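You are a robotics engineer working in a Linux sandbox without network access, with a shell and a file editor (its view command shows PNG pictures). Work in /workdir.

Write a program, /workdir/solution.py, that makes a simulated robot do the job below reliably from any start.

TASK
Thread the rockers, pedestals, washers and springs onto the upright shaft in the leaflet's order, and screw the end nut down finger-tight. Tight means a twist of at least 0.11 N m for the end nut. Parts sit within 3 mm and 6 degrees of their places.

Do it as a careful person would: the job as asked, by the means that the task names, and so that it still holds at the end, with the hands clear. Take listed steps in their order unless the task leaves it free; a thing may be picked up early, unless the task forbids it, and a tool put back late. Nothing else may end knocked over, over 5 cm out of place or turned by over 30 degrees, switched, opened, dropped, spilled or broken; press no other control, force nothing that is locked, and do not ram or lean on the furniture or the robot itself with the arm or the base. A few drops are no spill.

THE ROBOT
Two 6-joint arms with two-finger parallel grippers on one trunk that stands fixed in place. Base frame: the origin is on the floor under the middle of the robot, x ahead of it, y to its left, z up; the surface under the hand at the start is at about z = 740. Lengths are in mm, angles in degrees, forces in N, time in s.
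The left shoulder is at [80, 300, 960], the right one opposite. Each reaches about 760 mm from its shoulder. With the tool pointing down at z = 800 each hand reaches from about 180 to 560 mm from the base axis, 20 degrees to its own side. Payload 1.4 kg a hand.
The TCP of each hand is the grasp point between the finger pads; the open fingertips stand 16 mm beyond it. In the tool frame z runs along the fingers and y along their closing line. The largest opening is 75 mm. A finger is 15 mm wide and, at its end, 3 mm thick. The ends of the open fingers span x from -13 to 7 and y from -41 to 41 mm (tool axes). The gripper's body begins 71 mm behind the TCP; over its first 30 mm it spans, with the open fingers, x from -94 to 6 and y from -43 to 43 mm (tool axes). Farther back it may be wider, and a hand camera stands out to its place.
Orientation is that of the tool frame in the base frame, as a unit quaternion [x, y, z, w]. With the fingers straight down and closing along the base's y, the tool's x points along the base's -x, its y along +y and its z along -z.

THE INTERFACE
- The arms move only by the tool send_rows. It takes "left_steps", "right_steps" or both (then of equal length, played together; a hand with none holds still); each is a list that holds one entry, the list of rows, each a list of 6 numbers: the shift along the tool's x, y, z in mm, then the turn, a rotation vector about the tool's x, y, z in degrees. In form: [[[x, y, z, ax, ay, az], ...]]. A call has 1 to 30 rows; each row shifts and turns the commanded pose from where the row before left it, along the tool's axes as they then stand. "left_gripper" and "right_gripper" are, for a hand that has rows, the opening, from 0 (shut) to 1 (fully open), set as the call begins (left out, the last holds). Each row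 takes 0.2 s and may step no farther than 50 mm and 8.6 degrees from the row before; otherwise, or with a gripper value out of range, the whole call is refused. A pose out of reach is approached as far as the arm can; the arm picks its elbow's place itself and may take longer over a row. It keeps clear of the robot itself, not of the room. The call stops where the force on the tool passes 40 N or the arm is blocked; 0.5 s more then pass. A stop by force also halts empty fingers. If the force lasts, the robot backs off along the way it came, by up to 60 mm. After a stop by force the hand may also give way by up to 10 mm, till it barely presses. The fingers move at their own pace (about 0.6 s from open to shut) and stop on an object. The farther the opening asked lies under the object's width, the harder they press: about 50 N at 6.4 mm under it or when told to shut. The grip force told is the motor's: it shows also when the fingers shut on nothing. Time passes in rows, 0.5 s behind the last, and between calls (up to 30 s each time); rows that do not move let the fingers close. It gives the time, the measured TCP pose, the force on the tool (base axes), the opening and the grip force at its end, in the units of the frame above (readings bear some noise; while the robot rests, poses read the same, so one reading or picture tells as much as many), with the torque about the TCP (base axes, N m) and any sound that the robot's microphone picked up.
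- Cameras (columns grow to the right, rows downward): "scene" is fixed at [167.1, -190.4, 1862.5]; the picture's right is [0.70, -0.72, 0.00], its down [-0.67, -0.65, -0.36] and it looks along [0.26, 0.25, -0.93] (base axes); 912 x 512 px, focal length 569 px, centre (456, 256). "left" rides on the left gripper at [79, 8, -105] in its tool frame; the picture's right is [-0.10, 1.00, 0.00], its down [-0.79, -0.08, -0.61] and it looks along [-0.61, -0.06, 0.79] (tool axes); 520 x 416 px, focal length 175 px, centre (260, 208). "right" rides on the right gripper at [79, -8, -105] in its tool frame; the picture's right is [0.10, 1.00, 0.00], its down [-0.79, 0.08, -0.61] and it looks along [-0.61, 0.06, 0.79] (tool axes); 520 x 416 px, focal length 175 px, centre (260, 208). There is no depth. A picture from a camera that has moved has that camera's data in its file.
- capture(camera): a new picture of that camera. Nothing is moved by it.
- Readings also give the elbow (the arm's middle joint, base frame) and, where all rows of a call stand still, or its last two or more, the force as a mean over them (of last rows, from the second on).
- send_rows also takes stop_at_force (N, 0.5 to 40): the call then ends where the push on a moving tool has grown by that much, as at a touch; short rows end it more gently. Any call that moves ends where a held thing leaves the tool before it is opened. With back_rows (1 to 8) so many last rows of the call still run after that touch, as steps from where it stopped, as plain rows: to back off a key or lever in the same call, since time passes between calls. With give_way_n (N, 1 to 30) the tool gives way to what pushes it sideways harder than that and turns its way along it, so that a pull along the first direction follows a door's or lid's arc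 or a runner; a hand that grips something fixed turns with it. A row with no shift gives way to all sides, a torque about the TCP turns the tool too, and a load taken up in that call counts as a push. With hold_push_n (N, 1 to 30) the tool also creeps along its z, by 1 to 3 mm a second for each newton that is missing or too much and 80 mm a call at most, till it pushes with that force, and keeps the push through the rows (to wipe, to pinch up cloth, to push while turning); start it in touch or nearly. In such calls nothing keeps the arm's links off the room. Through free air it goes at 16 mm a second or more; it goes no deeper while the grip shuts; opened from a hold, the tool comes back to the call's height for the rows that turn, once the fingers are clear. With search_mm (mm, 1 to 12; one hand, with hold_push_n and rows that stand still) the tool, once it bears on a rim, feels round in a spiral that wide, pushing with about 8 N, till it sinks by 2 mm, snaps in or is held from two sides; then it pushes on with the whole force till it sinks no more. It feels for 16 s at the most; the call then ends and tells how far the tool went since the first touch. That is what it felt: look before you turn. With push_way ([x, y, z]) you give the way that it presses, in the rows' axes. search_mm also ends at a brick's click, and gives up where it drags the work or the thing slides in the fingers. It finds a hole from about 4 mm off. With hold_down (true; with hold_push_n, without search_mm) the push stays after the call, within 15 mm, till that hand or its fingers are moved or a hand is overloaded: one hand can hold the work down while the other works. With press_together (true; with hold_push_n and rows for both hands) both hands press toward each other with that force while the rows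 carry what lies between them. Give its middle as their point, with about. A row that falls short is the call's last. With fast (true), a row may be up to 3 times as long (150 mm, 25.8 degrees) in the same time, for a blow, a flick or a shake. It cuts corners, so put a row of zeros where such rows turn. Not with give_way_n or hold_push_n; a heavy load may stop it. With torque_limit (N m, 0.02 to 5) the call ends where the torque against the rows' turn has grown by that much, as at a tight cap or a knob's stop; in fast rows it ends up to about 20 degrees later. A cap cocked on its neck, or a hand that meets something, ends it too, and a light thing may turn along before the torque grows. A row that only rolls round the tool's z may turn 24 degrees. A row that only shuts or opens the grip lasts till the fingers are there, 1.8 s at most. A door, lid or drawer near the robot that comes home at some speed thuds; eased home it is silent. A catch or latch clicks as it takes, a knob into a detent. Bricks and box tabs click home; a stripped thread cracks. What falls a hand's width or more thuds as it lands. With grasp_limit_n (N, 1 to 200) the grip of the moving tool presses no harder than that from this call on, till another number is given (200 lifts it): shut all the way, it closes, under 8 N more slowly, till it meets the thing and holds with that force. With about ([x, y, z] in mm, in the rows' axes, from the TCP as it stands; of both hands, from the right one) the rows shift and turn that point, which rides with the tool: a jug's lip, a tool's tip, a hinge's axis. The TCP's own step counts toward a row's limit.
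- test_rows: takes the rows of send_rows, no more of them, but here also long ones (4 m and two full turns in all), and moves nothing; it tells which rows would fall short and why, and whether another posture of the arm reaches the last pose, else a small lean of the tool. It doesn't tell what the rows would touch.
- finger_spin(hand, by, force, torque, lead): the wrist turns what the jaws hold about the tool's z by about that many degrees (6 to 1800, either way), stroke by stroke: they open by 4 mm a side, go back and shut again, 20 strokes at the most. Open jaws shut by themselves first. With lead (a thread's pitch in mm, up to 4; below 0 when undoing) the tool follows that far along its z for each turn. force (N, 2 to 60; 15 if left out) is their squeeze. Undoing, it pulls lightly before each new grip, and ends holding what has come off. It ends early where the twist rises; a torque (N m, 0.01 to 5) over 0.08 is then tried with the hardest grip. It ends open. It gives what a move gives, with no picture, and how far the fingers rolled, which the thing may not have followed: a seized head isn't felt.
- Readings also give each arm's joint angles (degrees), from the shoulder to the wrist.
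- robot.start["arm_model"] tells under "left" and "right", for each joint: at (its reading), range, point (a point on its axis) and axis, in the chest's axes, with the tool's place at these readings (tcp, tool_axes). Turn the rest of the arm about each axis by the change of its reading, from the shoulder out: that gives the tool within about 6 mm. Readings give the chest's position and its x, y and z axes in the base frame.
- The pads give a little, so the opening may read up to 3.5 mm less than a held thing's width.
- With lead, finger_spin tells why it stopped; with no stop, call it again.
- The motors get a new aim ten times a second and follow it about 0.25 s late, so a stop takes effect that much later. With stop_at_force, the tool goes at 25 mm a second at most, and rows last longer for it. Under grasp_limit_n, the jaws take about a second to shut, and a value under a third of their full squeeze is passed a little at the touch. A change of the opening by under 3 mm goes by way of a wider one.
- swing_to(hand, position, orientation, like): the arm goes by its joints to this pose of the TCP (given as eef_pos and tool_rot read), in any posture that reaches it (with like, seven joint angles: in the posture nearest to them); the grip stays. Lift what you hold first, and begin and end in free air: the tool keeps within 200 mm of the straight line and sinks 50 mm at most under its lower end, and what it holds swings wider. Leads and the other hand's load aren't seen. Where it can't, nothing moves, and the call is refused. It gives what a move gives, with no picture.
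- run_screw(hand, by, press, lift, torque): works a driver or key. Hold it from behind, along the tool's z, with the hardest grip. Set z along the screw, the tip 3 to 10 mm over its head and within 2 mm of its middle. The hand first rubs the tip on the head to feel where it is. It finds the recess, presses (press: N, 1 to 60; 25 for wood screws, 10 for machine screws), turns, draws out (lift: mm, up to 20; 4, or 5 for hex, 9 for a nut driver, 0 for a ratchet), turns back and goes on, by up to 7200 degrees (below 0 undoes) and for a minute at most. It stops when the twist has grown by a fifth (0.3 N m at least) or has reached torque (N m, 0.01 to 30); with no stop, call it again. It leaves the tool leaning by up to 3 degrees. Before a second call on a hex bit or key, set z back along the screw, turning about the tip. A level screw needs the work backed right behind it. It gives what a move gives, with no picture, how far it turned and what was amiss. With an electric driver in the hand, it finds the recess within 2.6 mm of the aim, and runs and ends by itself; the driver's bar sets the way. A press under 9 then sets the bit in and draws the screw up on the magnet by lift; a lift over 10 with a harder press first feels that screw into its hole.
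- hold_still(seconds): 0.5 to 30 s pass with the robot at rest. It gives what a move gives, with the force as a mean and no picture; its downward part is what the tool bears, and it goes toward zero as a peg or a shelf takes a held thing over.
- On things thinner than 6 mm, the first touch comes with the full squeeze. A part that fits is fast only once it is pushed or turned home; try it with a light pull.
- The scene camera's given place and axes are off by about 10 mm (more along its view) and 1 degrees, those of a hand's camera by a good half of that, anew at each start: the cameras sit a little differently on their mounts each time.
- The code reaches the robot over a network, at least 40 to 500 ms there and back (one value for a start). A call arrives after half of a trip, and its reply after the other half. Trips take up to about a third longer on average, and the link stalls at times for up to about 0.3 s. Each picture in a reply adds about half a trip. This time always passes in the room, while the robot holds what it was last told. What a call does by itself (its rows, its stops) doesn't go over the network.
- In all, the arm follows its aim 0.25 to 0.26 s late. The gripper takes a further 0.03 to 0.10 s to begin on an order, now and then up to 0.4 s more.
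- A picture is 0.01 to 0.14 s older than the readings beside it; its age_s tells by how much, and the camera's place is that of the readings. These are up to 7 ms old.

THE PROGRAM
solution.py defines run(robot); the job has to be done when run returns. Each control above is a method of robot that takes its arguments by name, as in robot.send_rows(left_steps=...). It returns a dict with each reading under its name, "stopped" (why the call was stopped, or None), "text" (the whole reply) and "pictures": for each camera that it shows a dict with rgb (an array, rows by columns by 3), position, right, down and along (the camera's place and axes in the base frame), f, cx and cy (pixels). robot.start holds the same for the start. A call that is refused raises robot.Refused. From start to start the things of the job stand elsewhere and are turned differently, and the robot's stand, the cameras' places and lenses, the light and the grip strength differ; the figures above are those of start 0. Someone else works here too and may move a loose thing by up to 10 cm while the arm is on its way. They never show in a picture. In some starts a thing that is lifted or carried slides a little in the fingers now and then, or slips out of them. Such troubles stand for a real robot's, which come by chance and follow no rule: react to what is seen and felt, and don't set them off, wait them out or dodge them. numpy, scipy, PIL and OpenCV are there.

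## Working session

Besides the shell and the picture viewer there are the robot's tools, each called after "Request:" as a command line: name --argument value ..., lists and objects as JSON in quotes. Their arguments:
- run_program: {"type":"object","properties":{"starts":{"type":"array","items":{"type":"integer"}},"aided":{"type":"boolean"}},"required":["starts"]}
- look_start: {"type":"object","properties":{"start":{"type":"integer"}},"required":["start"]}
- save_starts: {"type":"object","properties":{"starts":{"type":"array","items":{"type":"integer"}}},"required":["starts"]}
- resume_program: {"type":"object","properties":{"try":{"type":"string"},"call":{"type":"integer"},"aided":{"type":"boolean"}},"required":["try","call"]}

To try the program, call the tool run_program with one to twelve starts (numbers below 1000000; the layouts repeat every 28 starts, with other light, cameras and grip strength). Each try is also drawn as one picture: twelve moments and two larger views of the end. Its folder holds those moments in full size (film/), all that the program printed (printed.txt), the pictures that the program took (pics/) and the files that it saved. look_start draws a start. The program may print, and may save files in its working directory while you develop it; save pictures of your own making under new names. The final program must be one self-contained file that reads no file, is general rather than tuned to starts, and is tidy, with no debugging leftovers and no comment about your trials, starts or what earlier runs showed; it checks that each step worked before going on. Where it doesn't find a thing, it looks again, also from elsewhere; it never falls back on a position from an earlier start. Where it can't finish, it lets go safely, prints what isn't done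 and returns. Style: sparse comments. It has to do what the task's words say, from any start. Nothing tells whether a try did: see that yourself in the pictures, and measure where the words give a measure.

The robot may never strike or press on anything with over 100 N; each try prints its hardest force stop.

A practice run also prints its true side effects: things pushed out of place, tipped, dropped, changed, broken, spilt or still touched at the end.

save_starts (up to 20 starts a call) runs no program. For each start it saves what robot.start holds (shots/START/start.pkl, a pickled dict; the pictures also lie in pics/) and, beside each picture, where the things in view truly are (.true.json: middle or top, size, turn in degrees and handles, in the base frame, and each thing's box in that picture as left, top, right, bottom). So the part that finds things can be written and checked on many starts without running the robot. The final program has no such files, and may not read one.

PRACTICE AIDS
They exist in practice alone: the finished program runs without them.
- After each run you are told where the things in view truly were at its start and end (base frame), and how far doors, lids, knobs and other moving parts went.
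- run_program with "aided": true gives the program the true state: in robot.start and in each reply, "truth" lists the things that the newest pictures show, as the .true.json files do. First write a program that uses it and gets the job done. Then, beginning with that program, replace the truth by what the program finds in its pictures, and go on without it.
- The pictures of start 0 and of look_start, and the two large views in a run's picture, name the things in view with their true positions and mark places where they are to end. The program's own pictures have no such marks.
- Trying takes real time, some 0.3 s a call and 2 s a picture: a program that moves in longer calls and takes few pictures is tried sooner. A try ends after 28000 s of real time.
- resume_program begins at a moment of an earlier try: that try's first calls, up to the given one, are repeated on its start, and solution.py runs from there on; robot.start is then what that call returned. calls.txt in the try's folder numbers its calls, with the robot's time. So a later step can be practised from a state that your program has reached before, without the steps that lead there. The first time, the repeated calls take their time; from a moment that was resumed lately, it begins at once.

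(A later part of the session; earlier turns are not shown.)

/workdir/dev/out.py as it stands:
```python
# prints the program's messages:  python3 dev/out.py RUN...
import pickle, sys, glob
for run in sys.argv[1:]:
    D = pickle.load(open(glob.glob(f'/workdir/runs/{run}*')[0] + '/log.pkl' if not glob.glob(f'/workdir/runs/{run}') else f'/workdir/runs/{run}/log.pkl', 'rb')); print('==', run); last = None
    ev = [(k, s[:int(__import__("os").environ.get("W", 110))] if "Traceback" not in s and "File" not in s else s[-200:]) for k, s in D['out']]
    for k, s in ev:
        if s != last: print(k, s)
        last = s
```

```bash
cd /workdir; W=110 python3 dev/out.py 024_start10 024_start12 | grep -E "==|dropped|trouble|direct|restage|drag|confirm|t=" | awk '{printf "%s | ", $0} NR%3==0{print ""}' | sed 's/  */ /g'
```

```text
== 024_start10 | 47 direct washer [ 444.6 -145.8 756. ] left 0 52.0 -8 2.5 | 62 confirm washer s0.87 [ 443.8 -146.7 756. ] | 
62 dropped washer 35 0 True | 62 direct washer [ 443.8 -146.7 756. ] left 0 52.0 -8 2.5 | 102 confirm fallen washer s0.43 [ 446.9 -148.2 748.3] | 
122 confirm fallen washer s0.44 [ 447.2 -144.6 748.6] | 148 direct washer [ 442.9 -302.7 756. ] right 75 52.0 -8 2.5 | 162 confirm fallen washer s0.41 [ 446.4 -147.6 748.6] | 
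166 confirm washer s0.41 [ 443.6 -147. 756.5] | 170 confirm fallen washer s0.48 [ 440.5 -300.7 748.7] | 172 confirm washer s0.95 [ 398.3 -281.8 740.1] | 
172 dropped washer 75 0 True | 172 direct washer [ 398.3 -281.8 740. ] right 0 40.0 -4 2.5 | 217 confirm fallen washer s0.48 [ 446.7 -146.4 748.4] | 
237 confirm washer s0.39 [ 446.3 -148.3 755.9] | 247 confirm fallen washer s0.50 [ 445.6 -300.4 748.5] | 259 confirm washer s0.44 [ 442.6 -304.5 756.3] | 
269 confirm fallen washer s0.43 [ 445.5 -306.3 748.7] | 269 direct spring [ 372.1 -186. 740. ] left -45 52.0 -1 2.5 | 277 confirm spring s0.98 [375.2 -93. 740.8] | 
277 trouble: the spring is not where it was | 277 direct spring [274.3 11. 740. ] right 90 52.0 -1 2.5 | 292 confirm fallen spring s0.85 [272.8 12.9 739.8] | 
292 dropped spring 75 0 True | 292 restage spring [272.8 12.9 740. ] left 0 -12.0 -12 2.5 | 312 confirm spring s0.96 [341.6 30.6 740.9] | 
312 direct spring [341.6 30.6 740. ] left -45 52.0 -1 2.5 | 345 direct washer [ 443.4 -250.5 756. ] right 75 52.0 -8 2.5 | 361 confirm washer s0.84 [ 443. -251. 756.6] | 
361 dropped washer 75 25 True | 361 direct washer [ 443. -251. 756.] right 75 52.0 -8 2.5 | 389 direct washer [ 442.6 -354.8 756. ] right 60 52.0 -8 2.5 | 
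400 t=798.9 ['heard: thud'] | 407 confirm fallen washer s0.51 [ 445. -300.8 748.8] | 409 confirm washer s0.41 [ 443.8 -252.7 755.9] | 
411 confirm washer s0.37 [ 447.2 -147.1 756.1] | 417 confirm fallen washer s0.44 [ 445.3 -353.2 748.7] | 419 confirm washer s0.95 [ 381.2 -428.4 740.2] | 
419 dropped washer 110 60 True | 419 direct washer [ 381.2 -428.4 740. ] right -90 50.0 -1 2.5 | 469 confirm washer s0.43 [ 445.2 -250.8 756.1] | 
479 confirm fallen washer s0.42 [ 441.9 -148.1 748.3] | 481 confirm fallen washer s0.48 [ 440.4 -352.4 748.6] | 491 confirm fallen washer s0.49 [ 446.2 -249.3 748.5] | 
493 confirm fallen washer s0.53 [ 442.3 -350.9 748.7] | 497 confirm washer s0.39 [ 446.3 -148.4 756. ] | 507 confirm washer s0.44 [ 443.8 -252.2 755.8] | 
509 confirm fallen washer s0.48 [ 443.7 -305.7 748.6] | 511 confirm fallen washer s0.46 [ 447.6 -354.2 748.5] | 521 confirm washer s0.42 [ 443.8 -251.9 756.1] | 
523 confirm fallen washer s0.49 [ 447.1 -304. 748.2] | 525 confirm fallen washer s0.42 [ 446.4 -353. 748.3] | 525 direct spring [375.5 -94. 740. ] right 45 52.0 -1 2.5 | 
533 t=1083.3 ['heard: thud'] | 538 confirm spring s0.98 [375.1 -91.9 740.8] | 538 dropped spring 100 60 True | 
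538 direct spring [375.1 -91.9 740. ] right -60 52.0 -1 2.5 | 569 direct washer [ 443.9 -198.4 756. ] right 60 52.0 -8 2.5 | 585 confirm washer s0.97 [ 489.7 -206.3 740.6] | 
585 dropped washer 50 10 True | 585 direct washer [ 489.7 -206.3 740. ] right 15 40.0 -8 2.5 | 618 direct nut [ 528.7 -342.1 740. ] right 0 48.0 -2 2.5 | 
628 t=1220.2 ['heard: thud'] | 633 confirm nut s0.82 [ 527.5 -345.2 740. ] | 633 dropped nut 130 60 True | 
633 direct nut [ 527.5 -345.2 740. ] right 0 48.0 -2 2.5 | 643 t=1242.5 ['heard: thud'] | 648 confirm nut s0.84 [ 525.1 -345.7 740. ] | 
648 dropped nut 150 60 True | 648 direct nut [ 525.1 -345.7 740. ] right -60 44.0 -3 2.5 | == 024_start12 | 
47 direct washer [ 445.4 -403.9 756. ] right 60 52.0 -8 2.5 | 60 confirm washer s0.86 [ 445.4 -404.2 755.9] | 60 dropped washer 35 0 True | 
60 direct washer [ 445.4 -404.2 756. ] right 60 52.0 -8 2.5 | 112 confirm washer s0.36 [ 443. -403.8 756.2] | 118 confirm fallen washer s0.43 [ 448.9 -402.6 748.3] | 
126 confirm fallen washer s0.43 [ 448.9 -405.1 748.4] | 140 confirm washer s0.46 [ 441.5 -407.7 756. ] | 147 direct washer [ 445.3 -299.9 756. ] right 75 52.0 -8 2.5 | 
163 confirm washer s0.95 [ 396.2 -276.5 739.8] | 163 dropped washer 75 0 True | 163 direct washer [ 396.2 -276.5 740. ] right -15 40.0 -4 2.5 | 
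199 confirm fallen washer s0.44 [ 445. -295.6 748.6] | 214 confirm fallen washer s0.41 [ 448.3 -299.8 748.1] | 216 confirm fallen washer s0.36 [ 441.4 -402.8 748.2] | 
222 confirm fallen washer s0.40 [ 444.3 -296. 748.6] | 224 confirm fallen washer s0.38 [ 444.2 -407.7 748.7] | 232 confirm fallen washer s0.43 [ 447. -301.7 748.4] | 
234 confirm fallen washer s0.45 [ 449.2 -404.4 748.3] | 248 confirm washer s0.42 [ 445.2 -303.9 756.3] | 250 confirm fallen washer s0.36 [ 442.3 -401.7 748.6] | 
257 direct spring [403.7 76.8 740. ] left -45 52.0 -1 2.5 | 273 confirm fallen spring s0.86 [399.1 93.8 739. ] | 273 dropped spring 75 0 True | 
273 restage spring [399.1 93.8 740. ] left 180 0.0 -13 2.5 | 292 confirm spring s0.98 [378.6 62.5 740.7] | 292 direct spring [378.6 62.5 740. ] left 105 52.0 -1 2.5 | 
323 direct washer [ 444.8 -352. 756. ] right 60 52.0 -8 2.5 | 337 confirm washer s0.96 [ 388.8 -335.5 739.8] | 337 dropped washer 75 25 True | 
337 direct washer [ 388.8 -335.5 740. ] right 45 50.0 -2 2.5 | 349 confirm washer s0.96 [ 378.3 -344.2 740.1] | 349 trouble: the fingers didn't close on the washer | 
349 direct washer [ 378.3 -344.2 740. ] right -75 50.0 -1 2.5 | 361 confirm washer s0.96 [ 364.1 -288.9 740. ] | 361 trouble: the fingers didn't close on the washer | 
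361 direct washer [ 364.1 -288.9 740. ] right 60 50.0 -1 2.5 | 373 confirm washer s0.96 [ 367.4 -290.6 740.5] | 373 trouble: the fingers didn't close on the washer | 
373 direct washer [ 367.4 -290.6 740. ] right 75 50.0 -1 2.5 | 402 direct washer [ 445.1 -248.1 756. ] right 60 52.0 -8 2.5 | 410 t=874.2 ['heard: thud'] | 
415 confirm fallen washer s0.40 [ 441.8 -402.7 748.7] | 417 confirm washer s0.96 [ 306.3 -329.8 740.2] | 417 dropped washer 110 60 True | 
417 direct washer [ 306.3 -329.8 740. ] right -75 50.0 -1 2.5 | 429 confirm washer s0.96 [ 304. -315.1 740.3] | 429 trouble: the fingers didn't close on the washer | 
429 direct washer [ 304. -315.1 740. ] right 60 50.0 -1 2.5 | 441 confirm washer s0.96 [ 297.6 -322. 740.1] | 441 trouble: the fingers didn't close on the washer | 
441 direct washer [ 297.6 -322. 740. ] right 75 40.0 -7 2.5 | 487 confirm fallen washer s0.40 [ 448.8 -249.3 748.4] | 495 confirm washer s0.38 [ 441.4 -247.2 756. ] | 
497 confirm fallen washer s0.44 [ 448.3 -300. 748.4] | 499 confirm fallen washer s0.39 [ 445.6 -401.9 748.4] | 507 confirm washer s0.39 [ 445. -249.9 755.8] | 
509 confirm fallen washer s0.39 [ 448. -301.3 748.6] | 511 confirm washer s0.38 [ 447.7 -353.1 755.8] | 513 confirm fallen washer s0.44 [ 449.1 -406.1 748.4] | 
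527 confirm fallen washer s0.42 [ 446.8 -247.7 748.3] | 529 confirm fallen washer s0.43 [ 447.3 -299.4 748.6] | 531 confirm fallen washer s0.42 [ 446.9 -406. 748.5] | 
538 direct spring [486.5 75.7 740. ] left -105 52.0 -1 2.5 | 546 t=1188.0 ['heard: thud'] | 553 confirm spring s0.98 [480.9 74.8 740.6] | 
553 dropped spring 100 60 True | 553 direct spring [480.9 74.8 740. ] left -180 52.0 -1 2.5 | 583 direct washer [ 444.9 -196.2 756. ] right 60 52.0 -8 2.5 | 
597 confirm washer s0.79 [ 444.5 -196.3 756.1] | 597 dropped washer 50 10 True | 597 direct washer [ 444.5 -196.3 756. ] right -60 52.0 -8 2.5 | 
627 direct nut [ 559.8 -309.9 740. ] right 0 44.0 -3 2.5 | 635 t=1345.4 ['heard: thud'] | 640 confirm nut s0.86 [ 556. -312.3 739.6] | 
640 dropped nut 130 60 True | 640 direct nut [ 556. -312.3 740. ] right -60 44.0 -3 2.5 | 649 t=1376.2 ['heard: thud'] | 
654 confirm nut s0.85 [ 552.9 -312.1 739.6] | 654 dropped nut 150 60 True | 654 direct nut [ 552.9 -312.1 740. ] right -60 44.0 -3 2.5 | 
```

```bash
cd /workdir; cat build.sh; wc -l src/*; cat src/a_geometry.py src/b_shapes.py
```

```text
#!/bin/bash
# ./build.sh [dev [experiment.py]]
cd /workdir; cat src/*.py > solution.py
if [ -n "$2" ]; then cat "$2" >> solution.py; fi
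if [ "$1" = dev ]; then cat dev/wrap.py >> solution.py; fi
python3 -m py_compile solution.py && wc -l solution.py
   161 src/a_geometry.py
   155 src/b_shapes.py
   248 src/c_view.py
   194 src/d_arm.py
   184 src/e_bench.py
   311 src/f_survey.py
   299 src/g_plan.py
   171 src/h_handle.py
    90 src/i_nut.py
   381 src/j_job.py
     4 src/z_run.py
  2198 total
"""Stacks the rocker shaft and screws its end nut down. Lengths in mm, angles in degrees."""
from contextlib import contextmanager, suppress
from copy import copy
from dataclasses import dataclass, field, replace
from itertools import product

import cv2
import numpy as np
from scipy.sparse.csgraph import dijkstra
from scipy.spatial import ConvexHull
from scipy.spatial.transform import Rotation

TABLE = 740.0
UP = np.array([0.0, 0.0, 1.0])


class Trouble(Exception):
    """A step did not work; the caller may look again and retry."""


# ---------------------------------------------------------------- geometry

def norm(v):
    return np.linalg.norm(v, axis=-1)


def unit(v):
    return v / np.maximum(norm(v), 1e-9)[..., None]


def wrap(angle, period=360.0):
    return (angle + period / 2) % period - period / 2


def rotation(vector):
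    return Rotation.from_rotvec(vector, degrees=True).as_matrix()


def turn_of(R):
    return Rotation.from_matrix(R).as_rotvec(degrees=True)


def about(axis, angle):
    """Rotation matrices about one axis, for any array of angles."""
    a = np.radians(angle)[..., None, None]
    K = np.cross(np.eye(3), axis)
    return np.eye(3) + np.sin(a) * K + (1 - np.cos(a)) * (K @ K)


def angle_about(axis, a, b):
    return np.degrees(np.arctan2(np.cross(a, b) @ axis, (a * b).sum(-1) - (a @ axis) * (b @ axis)))


def apply(R, v):
    return (R @ np.asarray(v, float)[..., None])[..., 0]


def yawed(angle):
    return about(UP, angle)


def yaw_of(R):
    return np.degrees(np.arctan2(R[..., 1, 0], R[..., 0, 0]))


def forward(heading):
    return yawed(heading)[..., 0]


def tool(heading, tilt):
    """Fingers leaning forward from straight down by tilt, with their closing line level."""
    return yawed(heading) @ about([0, -1, 0], tilt) @ np.diag([-1.0, 1.0, -1.0])


def heading_of(R):
    return np.degrees(np.arctan2(-R[..., 0, 1], R[..., 1, 1]))


def tilt_of(R):
    return np.degrees(np.arctan2(-R[..., 2, 0], -R[..., 2, 2]))


def grid(*axes):
    return [a.ravel().astype(float) for a in np.meshgrid(*axes, indexing="ij")]


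def circle(radius, n=32):
    return radius * forward(np.arange(n) * 360 / n)[:, :2]


def box(x0, x1, y0, y1):
    return np.array([[x0, y0], [x1, y0], [x1, y1], [x0, y1]], float)


def level(outline, z):
    return np.c_[outline, np.full(len(outline), float(z))]


def prism(outline, z0, z1):
    return np.vstack([level(outline, z0), level(outline, z1)])


def rod(x, z, radius, y0, y1, n=12):
    return prism(circle(radius, n) + [x, z], y0, y1)[:, [0, 2, 1]]


class Chain:
    """Forward and inverse kinematics of one arm, for arrays of poses."""
    JOINTS = [0, 1, 3, 4, 5, 6]

    def __init__(self, model, chest):
        self.at, self.range, point, axis = (
            np.array(model[key], float)[self.JOINTS] for key in ("at", "range", "point", "axis"))
        self.point, self.axis = point + chest, unit(axis)
        self.tcp = np.array(model["tcp"]) + chest
        self.R = Rotation.from_matrix(np.array(model["tool_axes"]).T).as_matrix()
        self.wrist = self.point[5] + self.axis[5] * ((self.point[4] - self.point[5]) @ self.axis[5])

    def frames(self, q):
        """TCP, tool axes, and each joint's point and axis."""
        R, t = np.broadcast_to(np.eye(3), q.shape[:-1] + (3, 3)), np.zeros(3)
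        points, axes = [], []
        for i in range(6):
            points.append(R @ self.point[i] + t)
            axes.append(R @ self.axis[i])
            R = R @ about(self.axis[i], q[..., i] - self.at[i])
            t = points[-1] - R @ self.point[i]
        return R @ self.tcp + t, R @ self.R, np.stack(points, -2), np.stack(axes, -2)

    def pose(self, q):
        return self.frames(q)[:2]

    def solve(self, p, R):
        """Joint angles, elbow up; a pose out of reach gives a straight elbow."""
        P, A, n = self.point, self.axis, self.axis[1]
        R = R @ self.R.T
        wrist = p + R @ (self.wrist - self.tcp) - P[0]
        d1 = angle_about(A[0], self.wrist - P[0], wrist)
        back = about(A[0], -d1)
        R, wrist = back @ R, apply(back, wrist) + P[0]
        along = R @ A[5]
        d5 = (np.degrees(np.arcsin(np.clip(along @ n, -1, 1)) - np.arcsin(A[5] @ n))
              * np.sign(np.cross(A[4], A[5]) @ n))
        bent = about(A[4], d5)
        pitch = angle_about(n, bent @ A[5], along)
        pitched = about(n, pitch)
        d6 = angle_about(A[5], A[4], apply(np.swapaxes(pitched @ bent, -1, -2), R @ A[4]))
        goal = wrist - pitched @ (self.wrist - P[3]) - P[1]
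        upper, fore = P[2] - P[1], P[3] - P[2]
        cosine = (norm(goal) ** 2 - upper @ upper - fore @ fore) / (2 * norm(upper) * norm(fore))
        d3 = np.degrees(np.arccos(np.clip(cosine, -1, 1))) - angle_about(n, upper, fore)
        d2 = angle_about(n, upper + about(n, d3) @ fore, goal)
        return self.at + np.stack(np.broadcast_arrays(d1, d2, d3, wrap(pitch - d2 - d3), d5, d6), -1)

    def margin(self, q):
        """Degrees to the nearest joint limit, or the millimetres of reach that the elbow has left."""
        upper, fore = np.diff(self.point[1:4], axis=0)
        bend = np.radians(q[..., 2] - self.at[2] + angle_about(self.axis[1], upper, fore))
        reach = (norm(upper) + norm(fore)) * (1 - np.cos(bend / 2))
        low, high = self.range[:, 0] + [0, 0, 0, 0, 4, 0], self.range[:, 1] - [0, 0, 10, 0, 4, 0]
        return np.minimum(np.minimum(q - low, high - q).min(-1), reach - 0.1)


# ---------------------------------------------------------------- shapes

ANY, STEEL, GREEN, WARM, COPPER, BRASS = range(1, 7)


def family(name):
    return name.split()[-1]


class Shape:
    """Convex pieces, each of one material, with flat marks on them and creases to follow."""

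    def __init__(self, name, pieces, marks=(), creases=(), period=360, faint=()):
        self.name, self.materials = name, [material for material, _ in pieces]
        self.pieces = [np.asarray(points, float) for _, points in pieces]
        self.marks, self.creases, self.period, self.faint = marks, creases, period, faint
        self.points = np.vstack(self.pieces)
        self.middle = (self.points.min(0) + self.points.max(0)) / 2
        self.radius = norm(self.points - self.middle).max()
        self.height = 2 * self.middle[2]
        planes = [np.unique(ConvexHull(p).equations.round(5), axis=0) for p in self.pieces]
        self.planes = np.vstack(planes)
        self.first = np.cumsum([0] + [len(p) for p in planes[:-1]])
        self.starts = np.vstack([np.zeros((0, 3)), *creases])
        self.ends = np.vstack([np.zeros((0, 3))] + [np.roll(c, -1, 0) for c in creases])

    def hides(self, eye, points, grow=0.0):
        """Which points lie behind or inside the shape, all in its own frame."""
        rays = points - eye
        normal, offset = self.planes[:, :3], self.planes[:, 3] - grow
        slope = rays @ normal.T
        slope[np.abs(slope) < 1e-9] = 1e-9
        along = -(normal @ eye + offset) / slope
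        enter = np.maximum.reduceat(np.where(slope < 0, along, -np.inf), self.first, 1)
        leave = np.minimum.reduceat(np.where(slope > 0, along, np.inf), self.first, 1)
        return ((enter < leave) & (enter < 1 - 0.4 / norm(rays)[:, None]) & (leave > 0)).any(1)

    def distance(self, points):
        return np.maximum.reduceat(points @ self.planes[:, :3].T + self.planes[:, 3], self.first, 1).min(1)

    def edges(self, view, R, t, gap=2.0):
        """Points on the visible outlines and creases, with their normals in the picture."""
        starts, ends = [self.starts], [self.ends]
        for k, piece in enumerate(self.pieces):
            pixels, depth = view.project(piece @ R.T + t)
            if k not in self.faint and depth.min() > 15:
                hull = cv2.convexHull(pixels.astype(np.float32), returnPoints=False).ravel()
                starts.append(piece[hull])
                ends.append(piece[np.roll(hull, -1)])
        a, b = np.vstack(starts), np.vstack(ends)
        (ua, za), (ub, zb) = view.project(a @ R.T + t), view.project(b @ R.T + t)
        size = np.where(np.minimum(za, zb) > 15, np.minimum(norm(ub - ua), 600), 0)
        steps = np.arange(gap / 2, size.sum(), gap)
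        i = np.minimum(np.searchsorted(np.cumsum(size), steps), len(size) - 1)
        points = b[i] - ((np.cumsum(size)[i] - steps) / size[i])[:, None] * (b - a)[i]
        normals = unit((ub - ua)[i])[:, ::-1] * [1, -1]
        seen = ~self.hides(R.T @ (view.eye - t), points, -0.15)
        return points[seen], normals[seen]

    def paint(self, view, R, t, corner, size):
        """The materials as the view would show them, in a window of the picture."""
        image = np.zeros((size[1], size[0]), np.uint8)
        eye = R.T @ (view.eye - t)
        layers = [(norm(p.mean(0) - eye), m, p) for m, p in zip(self.materials, self.pieces)]
        layers.sort(key=lambda layer: (layer[1] == ANY, -layer[0]))
        layers += [(0, m, p) for m, p, side in self.marks if side * (eye[2] - p[0, 2]) > 0]
        for _, material, points in layers:
            pixels, depth = view.project(points @ R.T + t)
            if depth.min() > 5:
                pixels = np.clip(pixels - corner - 0.5, -2000, 2000)
                pixels += 0.4 * unit(pixels.mean(0) - pixels)
                hull = cv2.convexHull((pixels * 16).astype(np.int32))
                cv2.fillConvexPoly(image, hull, material, shift=4)
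        return image


def faces(outline, height):
    return [level(outline, 0), level(outline, height)]


def bore(material, radius, height):
    return [(material, face, side) for face, side in zip(faces(circle(radius), height), (-1, 1))]


def make_rocker():
    pieces = [prism(circle(15), 0, 18),
              prism([[12, 8], [43, 3], [47, -1], [38, -4], [12, -8.5]], 3, 15),
              prism([[37.5, -4], [47, -1], [46.5, -7.5], [42, -9.3], [38.5, -8.3]], 3, 15),
              prism([[-12, 7.5], [-25, 6], [-25, -6], [-12, -7.5]], 3.5, 14.5),
              rod(-28, 9, 6, -6, 7), rod(-28, 9, 6.6, 7, 12, 6), rod(-28, 9, 3.6, -14.5, 19)]
    return Shape("rocker", [(STEEL, p) for p in pieces], bore(ANY, 12.5, 18) + bore(WARM, 9.5, 18),
                 faces(circle(15), 18) + faces(circle(11), 18))


def make_pedestal(name):
    arch = circle(16)[:17]
    pieces = [(STEEL, prism(np.vstack([arch, [[-16, -20], [16, -20]]]), 0, 22)),
              (STEEL, prism(box(-27, 27, -31, -20), 0, 22))]
    if name == "oil pedestal":
        pieces += [(BRASS, rod(0, 11, 7.8, 16, 25, 6)), (BRASS, rod(0, 11, 4.3, 25, 36))]
    foot = [[-16, -20], [-27, -20], [-27, -31], [27, -31], [27, -20], [16, -20]]
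    return Shape(name, pieces, bore(ANY, 10.8, 22), faces(np.vstack([arch, foot]), 22) + faces(circle(10.8), 22))


def make_fixture():
    corner = [[47, 57], [-47, 57], [-47, -57], [47, -57]]
    plate = np.vstack([circle(8, 16)[np.arange(4 * k, 4 * k + 5) % 16] + corner[k] for k in range(4)])
    shaft = np.vstack([prism(circle(9.5), 36, 270), level(circle(7.5), 272)])
    pieces = [(STEEL, prism(plate, 0, 10)), (STEEL, prism(circle(23), 10, 22)), (STEEL, prism(circle(19), 22, 33)),
              (STEEL, prism(circle(15.5), 33, 36)), (ANY, shaft), (ANY, prism(circle(5.9), 272, 288))]
    return Shape("fixture", pieces, creases=[level(plate, 10)], period=180, faint=(2, 3))


def make_rack():
    board = box(-22, 22, -126, 126)
    pegs = [prism(circle(12.25) + peg[:2], 6.5, 16) for peg in PEGS]
    return Shape("rack", [(WARM, p) for p in [prism(board, 0, 6.5)] + pegs], creases=[level(board, 6.5)],
                 period=180, faint=range(1, 6))


def make_hand(width):
    """The fingers and the body behind them, in the tool's frame."""
    finger = np.array([[5, 0, 14], [-5, 0, 14], [8, 0, 7], [-10, 0, 7], [5, 3, 14], [-5, 3, 14], [8, 5, 6],
                       [-59, 0, -65], [13, 0, -65], [13, 29, -65], [-59, 29, -65]]) + [0, width / 2, 0]
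    body = prism(box(-94, 12, -50, 50), -130, -64)
    return Shape("hand", [(STEEL, finger), (STEEL, finger * [1, -1, 1]), (STEEL, body)], faint=(2,))


def tipped(name, shape, R, period):
    """A part as it lies after a fall; leaning the hand about its y axis tips it back."""
    points = shape.points @ R.T
    shift = -np.r_[(R @ shape.middle)[:2], points[:, 2].min()]
    return Shape(name, [(material, piece @ R.T + shift) for material, piece in zip(shape.materials, shape.pieces)],
                 creases=[crease @ R.T + shift for crease in shape.creases], period=period)


PEGS = np.array([[0, 52 * k, 16] for k in range(-2, 3)], float)
HEX = circle(11, 6)
SHAPES = {shape.name: shape for shape in (
    make_rocker(), make_pedestal("pedestal"), make_pedestal("oil pedestal"),
    Shape("spring", [(GREEN, np.vstack([prism(circle(11.4), 0.6, 24), prism(circle(12.9), 2.1, 22.5)]))],
          bore(ANY, 9, 24), period=0),
    Shape("washer", [(COPPER, prism(circle(15.85), 0, 2))], bore(ANY, 10.5, 2), faces(circle(10), 2), period=0),
    Shape("nut", [(BRASS, prism(circle(13), 0, 2)), (BRASS, prism(HEX, 2, 15))], bore(ANY, 5.5, 15),
          [level(HEX, 15)] + faces(circle(5.6), 15), period=60),
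    make_fixture(), make_rack())}
STANDING = list(SHAPES)
FALLEN = {f"{how} {name}": tipped(f"{how} {name}", SHAPES[name], about([0, 1, 0], angle) @ yawed(90), period)
          for how, name, angle, period in [("fallen", "spring", 90, 180), ("fallen", "washer", 24, 360),
                                           ("fallen", "nut", 105, 360), ("upturned", "nut", 180, 60),
                                           ("fallen", "pedestal", 90, 180), ("fallen", "oil pedestal", 90, 180)]}
SHAPES.update(FALLEN)
COLLAR, SHOULDER, TIP = TABLE + 36, TABLE + 272, TABLE + 288
```

```bash
cd /workdir; cat src/c_view.py src/d_arm.py
```

```text
# ---------------------------------------------------------------- pictures

def ramp(value, low, high):
    return np.clip((value - low) / (high - low), 0, 1)


def blur(image, sigma):
    return cv2.GaussianBlur(image, (0, 0), sigma)


@dataclass(eq=False)
class Sighting:
    """A shape's pose in one view, with the picture's edges that bear it out."""
    view: "View"
    shape: Shape
    R: np.ndarray
    t: np.ndarray
    points: np.ndarray = None
    normals: np.ndarray = None
    pixels: np.ndarray = None
    weights: np.ndarray = None
    support: float = 0.0

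    @property
    def name(self):
        return self.shape.name


class View:
    """One picture of a hand's camera; its arm sets the pose."""

    def __init__(self, picture, arm, joints):
        self.arm, self.joints, self.slack = arm, joints, np.zeros(6)
        self.eye = self.R = self.tool = self.motion = self.table = self.rates = None
        self.f, self.centre = picture["f"], np.array([picture["cx"], picture["cy"]])
        self.rgb = np.asarray(picture["rgb"], np.uint8)
        self.size = np.array(self.rgb.shape[1::-1])
        self.blind = np.zeros(self.rgb.shape[:2], bool)
        red, green, blue = cv2.split(blur(self.rgb.astype(np.float32), 0.6))
        self.contrast = np.dstack([(red + green + blue) / 3, 2 * blur(red - blue, 0.6),
                                   3 * blur(green - (red + blue) / 2, 0.6)])

    def project(self, points):
        d = (points - self.eye) @ self.R
        return self.centre + self.f * d[..., :2] / np.maximum(d[..., 2:], 1e-3), d[..., 2]

    def on_plane(self, pixels, z):
        rays = np.concatenate([(pixels - self.centre) / self.f, np.ones_like(pixels[..., :1])], -1) @ self.R.T
        return self.eye + rays * ((z - self.eye[2]) / np.minimum(rays[..., 2], -1e-3))[..., None]

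    def sample(self, image, pixels):
        at = np.clip(pixels - 0.5, -5, 2000).astype(np.float32)
        return cv2.remap(image, at[..., 0], at[..., 1], cv2.INTER_LINEAR, borderMode=cv2.BORDER_REPLICATE)

    def shows(self, points):
        pixels, depth = self.project(points)
        inside = ((pixels > 3) & (pixels < self.size - 3)).all(-1) & (depth > 20)
        index = np.where(inside[..., None], pixels, 0).astype(int)
        return inside & ~self.blind[index[..., 1], index[..., 0]]

    def mask(self, shape, R, t, margin):
        cover = shape.paint(self, R, t, np.zeros(2), self.size)
        return cv2.dilate(cover, np.ones((2 * margin + 1,) * 2, np.uint8)) > 0

    def read_colours(self):
        """Rates each pixel for each material, by its colour against the table's."""
        red, green, blue = cv2.split(np.log(blur(self.rgb.astype(np.float32), 0.7) + 8))
        tint = np.dstack([red - blue, green - (red + blue) / 2])
        spots = self.on_plane(np.dstack(np.meshgrid(*map(np.arange, self.size))) + 0.5, TABLE)
        near = (np.abs(spots[..., :2] - [500, 0]) < [260, 520]).all(-1) & ~self.blind
        candidates = tint[near if near.sum() > 500 else ~self.blind]
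        warmer = candidates[candidates[:, 0] > np.percentile(candidates[:, 0], 85) - 0.17]
        tint -= np.median(warmer, 0)
        plain = ((np.abs(tint) < [0.13, 0.05]).all(-1) & ~self.blind).astype(np.float32)
        small = cv2.resize(np.dstack([tint[..., 0] * plain, plain]), None, fx=0.25, fy=0.25,
                           interpolation=cv2.INTER_AREA)
        drift = cv2.resize(blur(small, 5), tuple(self.size))
        a, b = tint[..., 0] - drift[..., 0] / (drift[..., 1] + 0.05), tint[..., 1]
        yellow = ramp(b / np.maximum(a, 0.05), 0.25, 0.32)
        rates = {STEEL: ramp(-a, 0.07, 0.17) * ramp(b, 0.15, 0.08),
                 GREEN: ramp(b - 0.5 * np.maximum(a, 0), 0.03, 0.13),
                 WARM: ramp(a, 0.06, 0.16),
                 COPPER: ramp(a, 0.25, 0.4) * (1 - yellow),
                 BRASS: ramp(a, 0.1, 0.25) * yellow}
        self.table = (1 - np.max(list(rates.values()), 0)) * ~self.blind
        self.rates = {material: (2 * rate - 1) * ~self.blind for material, rate in rates.items()}

    def window(self, shape, R, t, pad):
        pixels, depth = self.project(shape.points @ R.T + t)
        low = np.clip(pixels.min(0) - pad, 0, self.size).astype(int)
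        high = np.clip(pixels.max(0) + pad + 1, 0, self.size).astype(int)
        if depth.min() < 10 or (high - low).min() <= 2 * pad:
            return None
        return low, high - low, np.s_[low[1]:high[1], low[0]:high[0]]

    def judge(self, shape, R, t):
        """Agreement of colours: as a sum, as a mean, the table's share around, and the share in sight."""
        window = self.window(shape, R, t, 5)
        if window is None:
            return 0.0, -1.0, 0.0, 0.0
        corner, size, cut = window
        image, seen = shape.paint(self, R, t, corner, size), ~self.blind[cut]
        total = sum(self.rates[m][cut][image == m].sum() for m in self.rates)
        near, far = (cv2.dilate(image, np.ones((n, n), np.uint8)) > least for n, least in ((5, 0), (9, ANY)))
        around = self.table[cut][far & ~near].sum() / max((far & ~near & seen).sum(), 1)
        body = np.vstack([p for m, p in zip(shape.materials, shape.pieces) if m != ANY])
        return total, total / max(((image > ANY) & seen).sum(), 1), around, self.shows(body @ R.T + t).mean()

    def slide(self, shape, R, t, reach):
        """Best agreement of colours as the shape slides over the picture, and the shift in pixels."""
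        window = self.window(shape, R, t, 1)
        if window is None:
            return -np.inf, np.zeros(2)
        corner, size, _ = window
        image = shape.paint(self, R, t, corner, size)
        low, high = np.maximum(corner - reach, 0), np.minimum(corner + size + reach, self.size)
        score = sum(cv2.matchTemplate(self.rates[m][low[1]:high[1], low[0]:high[0]],
                                      (image == m).astype(np.float32), cv2.TM_CCORR)
                    for m in self.rates if m in shape.materials or any(m == mark[0] for mark in shape.marks))
        _, best, _, at = cv2.minMaxLoc(score)
        return best, low + at - corner

    def brightness(self, points):
        return np.log(np.median(self.sample(self.contrast, self.project(points)[0][None])[0, :, 0]) + 8)

    def gradient(self, points, normals):
        """How far a point's image moves along its normal as the point moves."""
        pixels, depth = self.project(points)
        return (np.c_[self.f * normals, -((pixels - self.centre) * normals).sum(1)] / depth[:, None]) @ self.R.T

    def slopes(self, pixels, normals, reach):
        """Steps of half a pixel along each normal, and the relative contrast at them."""
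        span = np.ceil(reach + 2)
        steps = np.arange(-span, span + 0.01, 0.5)
        profile = self.sample(self.contrast, pixels[:, None] + steps[:, None] * normals[:, None])
        return steps[2:-2], norm(profile[:, 3:-1] - profile[:, 1:-3]) / (profile[..., :1].mean(1) + 14)

    def match(self, pixels, normals, reach):
        """Distance to the likeliest edge along each normal, and how distinct that edge is."""
        steps, slope = self.slopes(pixels, normals, reach)
        before, peak, after = slope[:, :-2], slope[:, 1:-1], slope[:, 2:]
        at = steps[1:-1] + np.clip(0.25 * (after - before) / np.maximum(2 * peak - before - after, 1e-6), -0.3, 0.3)
        distinct = np.where((peak >= before) & (peak > after), peak ** 2 / (peak ** 2 + 0.06 ** 2), 0)
        best = np.arange(len(pixels)), (distinct * np.sqrt(peak) * np.exp(-1.5 * (at / reach) ** 2)).argmax(1)
        return at[best], distinct[best]

    def vote(self, pixels, normals, J):
        """The move, within twice the leeway, that lays the most points on edges."""
        _, sizes, ways = np.linalg.svd(J / np.sqrt(len(J)), full_matrices=False)
        counts = np.minimum(np.ceil(3.5 * sizes[:3]), [12, 12, 5]).astype(int)
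        moves = np.column_stack(grid(*(np.linspace(-2, 2, 2 * n + 1) for n in counts))) @ ways[:3]
        offsets = np.clip(moves @ J.T, -20, 20)
        steps, slope = self.slopes(pixels, normals, np.abs(offsets).max())
        peak = slope / np.maximum(cv2.dilate(slope, np.ones((1, 5), np.uint8)), 1e-6)
        strength = peak ** 3 * slope ** 2 / (slope ** 2 + 0.08 ** 2)
        votes = strength[np.arange(len(J)), np.round(2 * (offsets - steps[0])).astype(int)].mean(1)
        return moves[(votes - 0.01 * norm(moves) ** 2).argmax()]

    def track(self, shape, R, t, spread, screens=(), axes=np.eye(3), reaches=(2.5, 2.0, 1.5)):
        """Moves a shape onto the picture's edges. spread: leeway in mm and degrees along the given axes."""
        seen = Sighting(self, shape, R, t)
        basis = np.kron(np.eye(2), axes) * spread
        move = np.zeros(6)
        for reach in (None, *reaches):
            points, normals = shape.edges(self, seen.R, seen.t, 2.0 if reach else 3.0)
            placed = points @ seen.R.T + seen.t
            free = self.shows(placed)
            for screen, Rs, ts in screens:
                free &= ~screen.hides(Rs.T @ (self.eye - ts), (placed - ts) @ Rs, 1.0)
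            if free.sum() < 8:
                return Sighting(self, shape, R, t)
            points, normals, placed = points[free], normals[free], placed[free]
            pixels = self.project(placed)[0]
            J = self.gradient(placed, normals)
            J = np.c_[J, np.radians(np.cross(placed - seen.t, J))] @ basis
            if reach is None:
                move += self.vote(pixels, normals, J)
            else:
                offset, distinct = self.match(pixels, normals, reach)
                # Rounded edges look a little smaller than they are.
                offset += 0.17 * np.sign(((pixels - self.project(seen.t + seen.R @ shape.middle)[0]) * normals).sum(1))
                step, trust = np.zeros(6), 4 * min(1, 30 / len(points))
                for _ in range(4):
                    weights = trust * distinct / (1 + ((offset - J @ step) / (0.35 * reach)) ** 2)
                    step = np.linalg.solve((J.T * weights) @ J + np.eye(6), (J.T * weights) @ offset - move)
                move += step
                seen.points, seen.normals, seen.weights = points, normals, weights
                seen.pixels = pixels + offset[:, None] * normals
                seen.support = (distinct * (np.abs(offset - J @ step) < 1)).mean()
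            seen.R, seen.t = rotation((basis @ move)[3:]) @ R, t + (basis @ move)[:3]
        return seen

    def seeds(self, materials, scale):
        """Places on the table where a patch of these materials of about this size stands out."""
        cell = max(3, scale / 4)
        x, y = np.meshgrid(np.arange(180, 860, cell), np.arange(-680, 680, cell))
        spots = np.dstack([x, y, np.full(x.shape, TABLE + 10)])
        sharp = self.shows(spots) & (norm(spots - self.eye) < min(2.6 * (self.eye[2] - TABLE), 300 + 22 * scale))
        rate = np.max([self.rates[m] for m in materials], 0)
        patch = np.maximum(self.sample(rate, self.project(spots)[0]), 0) * sharp
        peak = blur(patch, scale / cell) - blur(patch, 2.2 * scale / cell)
        found = (peak == cv2.dilate(peak, np.ones((7, 7), np.uint8))) & (peak > 0.13)
        table = blur(self.sample(self.table, self.project(spots)[0]) * sharp, 3 * scale / cell)
        return spots[found & (table > 0.15)]

    def place(self, shape, spot, reach):
        """The best match of a shape near a spot on the table."""
        shift = int(reach * self.f / self.project(spot)[1]) + 2

        def attempt(yaw):
            R = yawed(yaw)
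            t = np.r_[(spot - R @ shape.middle)[:2], TABLE + 8]
            score, moved = self.slide(shape, R, t - 8 * UP, shift)
            return score, yaw, R, self.on_plane(self.project(t)[0] + moved, t[2]) - 8 * UP

        step = min(20, 1000 / shape.radius)
        best = max((attempt(yaw) for yaw in np.arange(0, max(shape.period, 1), step)), key=lambda a: a[0])
        for part in (2, 4) if shape.period else ():
            best = max([best] + [attempt(best[1] + way * step / part) for way in (-1, 1)], key=lambda a: a[0])
        return best[0], best[2], best[3]

    def detect(self, names):
        """Everything in the picture that matches one of these shapes."""
        found, taken = [], np.zeros_like(self.blind)
        seeds = {seed: self.seeds(*seed) for seed in set(SEEDS.values())}
        for shape in map(SHAPES.get, names):
            for spot in seeds[SEEDS[family(shape.name)]]:
                score, R, t = self.place(shape, spot, 0.55 * min(shape.radius, 130))
                if score > 8:
                    _, mean, around, share = self.judge(shape, R, t)
                    if mean > 0.35 and around > 0.55 and share > 0.65:
                        found.append((score, shape, R, t))
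        sightings = []
        for _, shape, R, t in sorted(found, key=lambda f: -f[0]):
            cover = self.mask(shape, R, t, 0)
            if taken[cover].mean() < 0.35:
                leeway = 3 + shape.radius / 20
                seen = self.track(shape, R, t, [leeway, leeway, 1, 1, 1, 8])
                if seen.support > 0.3:
                    taken |= cover
                    sightings.append(seen)
        return sightings


SEEDS = {"fixture": ((STEEL,), 36), "rack": ((WARM,), 22), "rocker": ((STEEL, COPPER), 12),
         "pedestal": ((STEEL, COPPER), 12), "spring": ((GREEN,), 9), "washer": ((COPPER,), 11), "nut": ((BRASS,), 8)}


# ---------------------------------------------------------------- arms

FINGER = np.array([[4, 2, 12.5, 2.5], [-4, 2, 12.5, 2.5], [4, 3, 4, 4], [-8, 3, 4, 4], [4, 5, -8, 6], [-15, 5, -8, 6],
                   [2, 8, -24, 9], [-23, 8, -24, 9], [-2, 12, -46, 14], [-34, 12, -46, 14]], float)
BODY = np.array([[-80, 29, -85, 15], [-80, -29, -85, 15], [-80, 0, -85, 15], [-8, 29, -85, 15], [-8, -29, -85, 15],
                 [-44, 0, -112, 48], [-44, 0, -150, 42], [35, 0, -125, 20], [72, 10, -118, 24], [72, -10, -118, 24]], float)
FULL_OPENING = 75.0
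WAIST_PLAY = 0.13
SAG = np.array([0, 0.35, 0.1, 1.0, 1.0, 0]) / 300
MOST_BIAS = np.array([9, 9, 18, 4, 4, 4])


def axes_of(picture):
    return Rotation.from_matrix(np.c_[picture["right"], picture["down"], picture["along"]]).as_matrix()


class Arm:
    """One arm. Poses are true ones: the readings are corrected by the errors that the survey finds."""

    def __init__(self, robot, name):
        start = robot.start
        self.robot, self.name, self.side = robot, name, 1 if name == "left" else -1
        self.chain = Chain(start["arm_model"][name], np.array(start["chest position"]))
        self.error = np.zeros(16)
        self.offsets, self.base, self.camera_shift, self.camera_turn, self.softness = np.split(self.error, [6, 9, 12, 15])
        self.waist = self.chain.at[0]
        self.take(start)
        p, R = self.aim = self.reading
        picture = start["pictures"][name]
        self.eye, self.lens = R.T @ (picture["position"] - p), R.T @ axes_of(picture)
        self.bias, self.astray = np.zeros(6), False

    def take(self, reply):
        self.width = reply[self.name + "_gripper_width"]
        self.read(np.array(reply[self.name + "_eef_pos"]), Rotation.from_quat(reply[self.name + "_tool_rot"]).as_matrix())

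    def read(self, p, R):
        self.reading, self.motors = (p, R), self.chain.solve(p, R)
        self.waist = np.clip(self.waist, self.motors[0] - WAIST_PLAY, self.motors[0] + WAIST_PLAY)

    def sag(self, q):
        """How far the hand's weight usually bends each joint, beyond what it does at the start."""
        def levers(q):
            p, R, points, axes = self.chain.frames(q)
            return (np.cross(UP, (p + R @ [-30, 0, -110])[..., None, :] - points) * axes).sum(-1)
        return SAG * (levers(q) - levers(self.chain.at))

    def drift(self, q):
        return self.offsets + (1 + self.softness) * self.sag(q)

    @property
    def joints(self):
        return np.r_[self.waist, self.motors[1:]] + self.drift(self.motors)

    @property
    def pose(self):
        return self.place(self.joints)

    def place(self, q):
        p, R = self.chain.pose(q)
        return p + self.base, R

    def solve(self, p, R):
        return self.chain.solve(p - self.base, R)

    def margin(self, q):
        return np.minimum(self.chain.margin(q), self.chain.margin(q - self.offsets))

    def spheres(self, q, width):
        """Centres and radii of spheres that cover the fingers, the hand, the wrist and the forearm."""
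        p, R, points, _ = self.chain.frames(q)
        fingers = np.concatenate([FINGER, FINGER * [1, -1, 1, 1]])
        spread = np.sign(fingers[:, 1:2]) * [0, 0.5, 0] * np.asarray(width, float)[..., None, None]
        elbow, bend, motor = (points[..., i, :] for i in (2, 3, 4))
        wrist = p + R @ self.chain.R.T @ (self.chain.wrist - self.chain.tcp)
        links = [wrist, 1.5 * motor - 0.5 * wrist] + [bend + share * (elbow - bend) for share in (0, 0.25, 0.5)]
        hand = [p[..., None, :] + local @ np.swapaxes(R, -1, -2) for local in (fingers[:, :3] + spread, BODY[:, :3])]
        return (np.concatenate(hand + [np.stack(links, -2)], -2) + self.base,
                np.r_[fingers[:, 3], BODY[:, 3], 40, 42, 52, 45, 45])

    def locate(self, view):
        """Sets the view's pose, and how that changes with this arm's errors."""
        p, R, points, axes = self.chain.frames(view.joints + self.drift(view.joints))
        eye = p + R @ (self.eye + self.camera_shift)
        view.eye = eye + self.base + view.slack[:3]
        view.R = rotation(view.slack[3:]) @ R @ rotation(self.camera_turn) @ self.lens
        view.tool = p + self.base, R
        by_joint = np.c_[np.radians(np.cross(axes, eye - points)), axes].T
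        view.motion = np.c_[by_joint, np.eye(6, 3), np.kron(np.eye(2), R), by_joint @ self.sag(view.joints)]

    def look(self, picture=None):
        picture = picture or self.robot.capture(camera=self.name)["pictures"][self.name]
        R = axes_of(picture) @ self.lens.T
        self.read(picture["position"] - R @ self.eye, R)
        view = View(picture, self, np.r_[self.waist, self.motors[1:]])
        self.locate(view)
        view.blind = view.mask(make_hand(self.width), *view.tool[::-1], 4 if self.error.any() else 8)
        return view

    def send(self, poses, step, opening=None, **options):
        """Plays rows through poses as the arm reads them; returns why it stopped, if it did."""
        rows = []
        for p, R in poses:
            p0, R0 = self.aim
            turn = turn_of(R0.T @ R)
            n = int(max(norm(p - p0) / step, norm(turn) / 8.4)) + 1
            rows += [np.r_[(R0 @ rotation(turn * k / n)).T @ (p - p0) / n, turn / n].tolist() for k in range(n)]
            self.aim = p, R
        if opening is not None:
            options[self.name + "_gripper"] = float(np.clip(opening / FULL_OPENING, 0, 1))
        for first in range(0, len(rows), 30):
            reply = self.robot.send_rows(**{self.name + "_steps": [rows[first:first + 30]]}, **options)
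            self.take(reply)
            if reply["stopped"] or "out of reach" in reply["text"]:
                short = norm(self.aim[0] - self.reading[0]) > 25
                self.aim, self.bias, self.astray = self.reading, np.zeros(6), True
                return reply["stopped"] or ("it fell short" if short else None)
        return None

    def anchor(self):
        """Makes the commanded pose known again, which a stop or a row out of reach leaves in doubt."""
        self.take(self.robot.hold_still(seconds=0.5))
        p, R = self.aim = self.reading
        self.astray = False
        with suppress(self.robot.Refused):
            self.take(self.robot.swing_to(hand=self.name, position=p.tolist(), like=np.insert(self.motors, 2, 0).tolist(),
                                          orientation=Rotation.from_matrix(R).as_quat().tolist()))

    def command(self, p, R):
        q = self.solve(p, R)
        p, R = self.chain.pose(q - self.drift(q))
        return p + self.bias[:3], rotation(self.bias[3:]) @ R

    def go(self, *poses, step=25.0, **options):
        """Straight moves through true poses."""
        stopped = self.send([self.command(p, R) for p, R in poses], step, **options)
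        if stopped:
            raise Trouble(f"the {self.name} arm stopped: {stopped}")

    def sweep(self, path, step=36.0, **options):
        """A move through joint angles, from free air."""
        if self.astray:
            self.anchor()
        dense = np.vstack([np.linspace(a, b, 40) for a, b in zip(path, path[1:])])
        dense -= self.drift(dense)
        p, R = self.chain.pose(dense)
        turns = norm(turn_of(np.swapaxes(R[:-1], 1, 2) @ R[1:]))
        rows = np.r_[0, np.cumsum(np.maximum(norm(np.diff(p, axis=0)) / step, turns / 7.5)) + 1e-6]
        marks = np.r_[np.linspace(0, rows[-1], int(rows[-1]) + 2)[1:-1], max(rows[-1] - 0.25, 0), rows[-1]]
        q = np.stack([np.interp(np.sort(marks), rows, column) for column in dense.T], -1)
        self.bias = np.zeros(6)
        stopped = self.send(zip(*self.chain.pose(q)), 49.0, **options)
        if stopped:
            raise Trouble(f"the {self.name} arm stopped: {stopped}")
        swings = dense[:, 0] - dense[-1, 0]
        for swing in swings[np.abs(swings) > 1][-1:]:
            self.waist = self.motors[0] + WAIST_PLAY * np.sign(swing)

    def miss(self, p, R):
        here, axes = self.pose
        return np.r_[p - here, turn_of(R @ axes.T)]

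    def trim(self, p, R, axes=(1, 1, 1)):
        """Leads the command by what the soft joints fall short of this pose."""
        gain = np.r_[0.85 * np.array(axes), 0.6, 0.6, 0.6]
        self.bias = np.clip(self.bias + gain * self.miss(p, R), -MOST_BIAS, MOST_BIAS)

    def settle(self, p, R, within, tries=3):
        """Creeps up to a pose; an axis with an infinite tolerance is left alone."""
        for _ in range(tries):
            miss = self.miss(p, R)
            if (np.abs(miss[:3]) < within).all() and norm(miss[3:]) < 1.2:
                break
            self.trim(p, R, np.isfinite(within))
            self.go((p, R), step=5)

    def lower(self, p, R, height=14.0):
        """Comes down to a pose, the last part slowly and with the joints' lag allowed for."""
        self.go((p + (height + 8) * UP, R), (p + height * UP, R), step=16)
        self.trim(p + height * UP, R)
        self.go((p, R), step=5)

    def grip(self, opening, force=None):
        options = {} if force is None else {"grasp_limit_n": force}
        self.send([self.aim], 1.0, opening, **options)
        return self.width

    def let_go(self, opening):
        """Eases the joints first, so that the hand doesn't spring aside as it opens."""
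        self.bias = np.zeros(6)
        self.send([self.reading], 8.0)
        self.grip(opening, 200)
```

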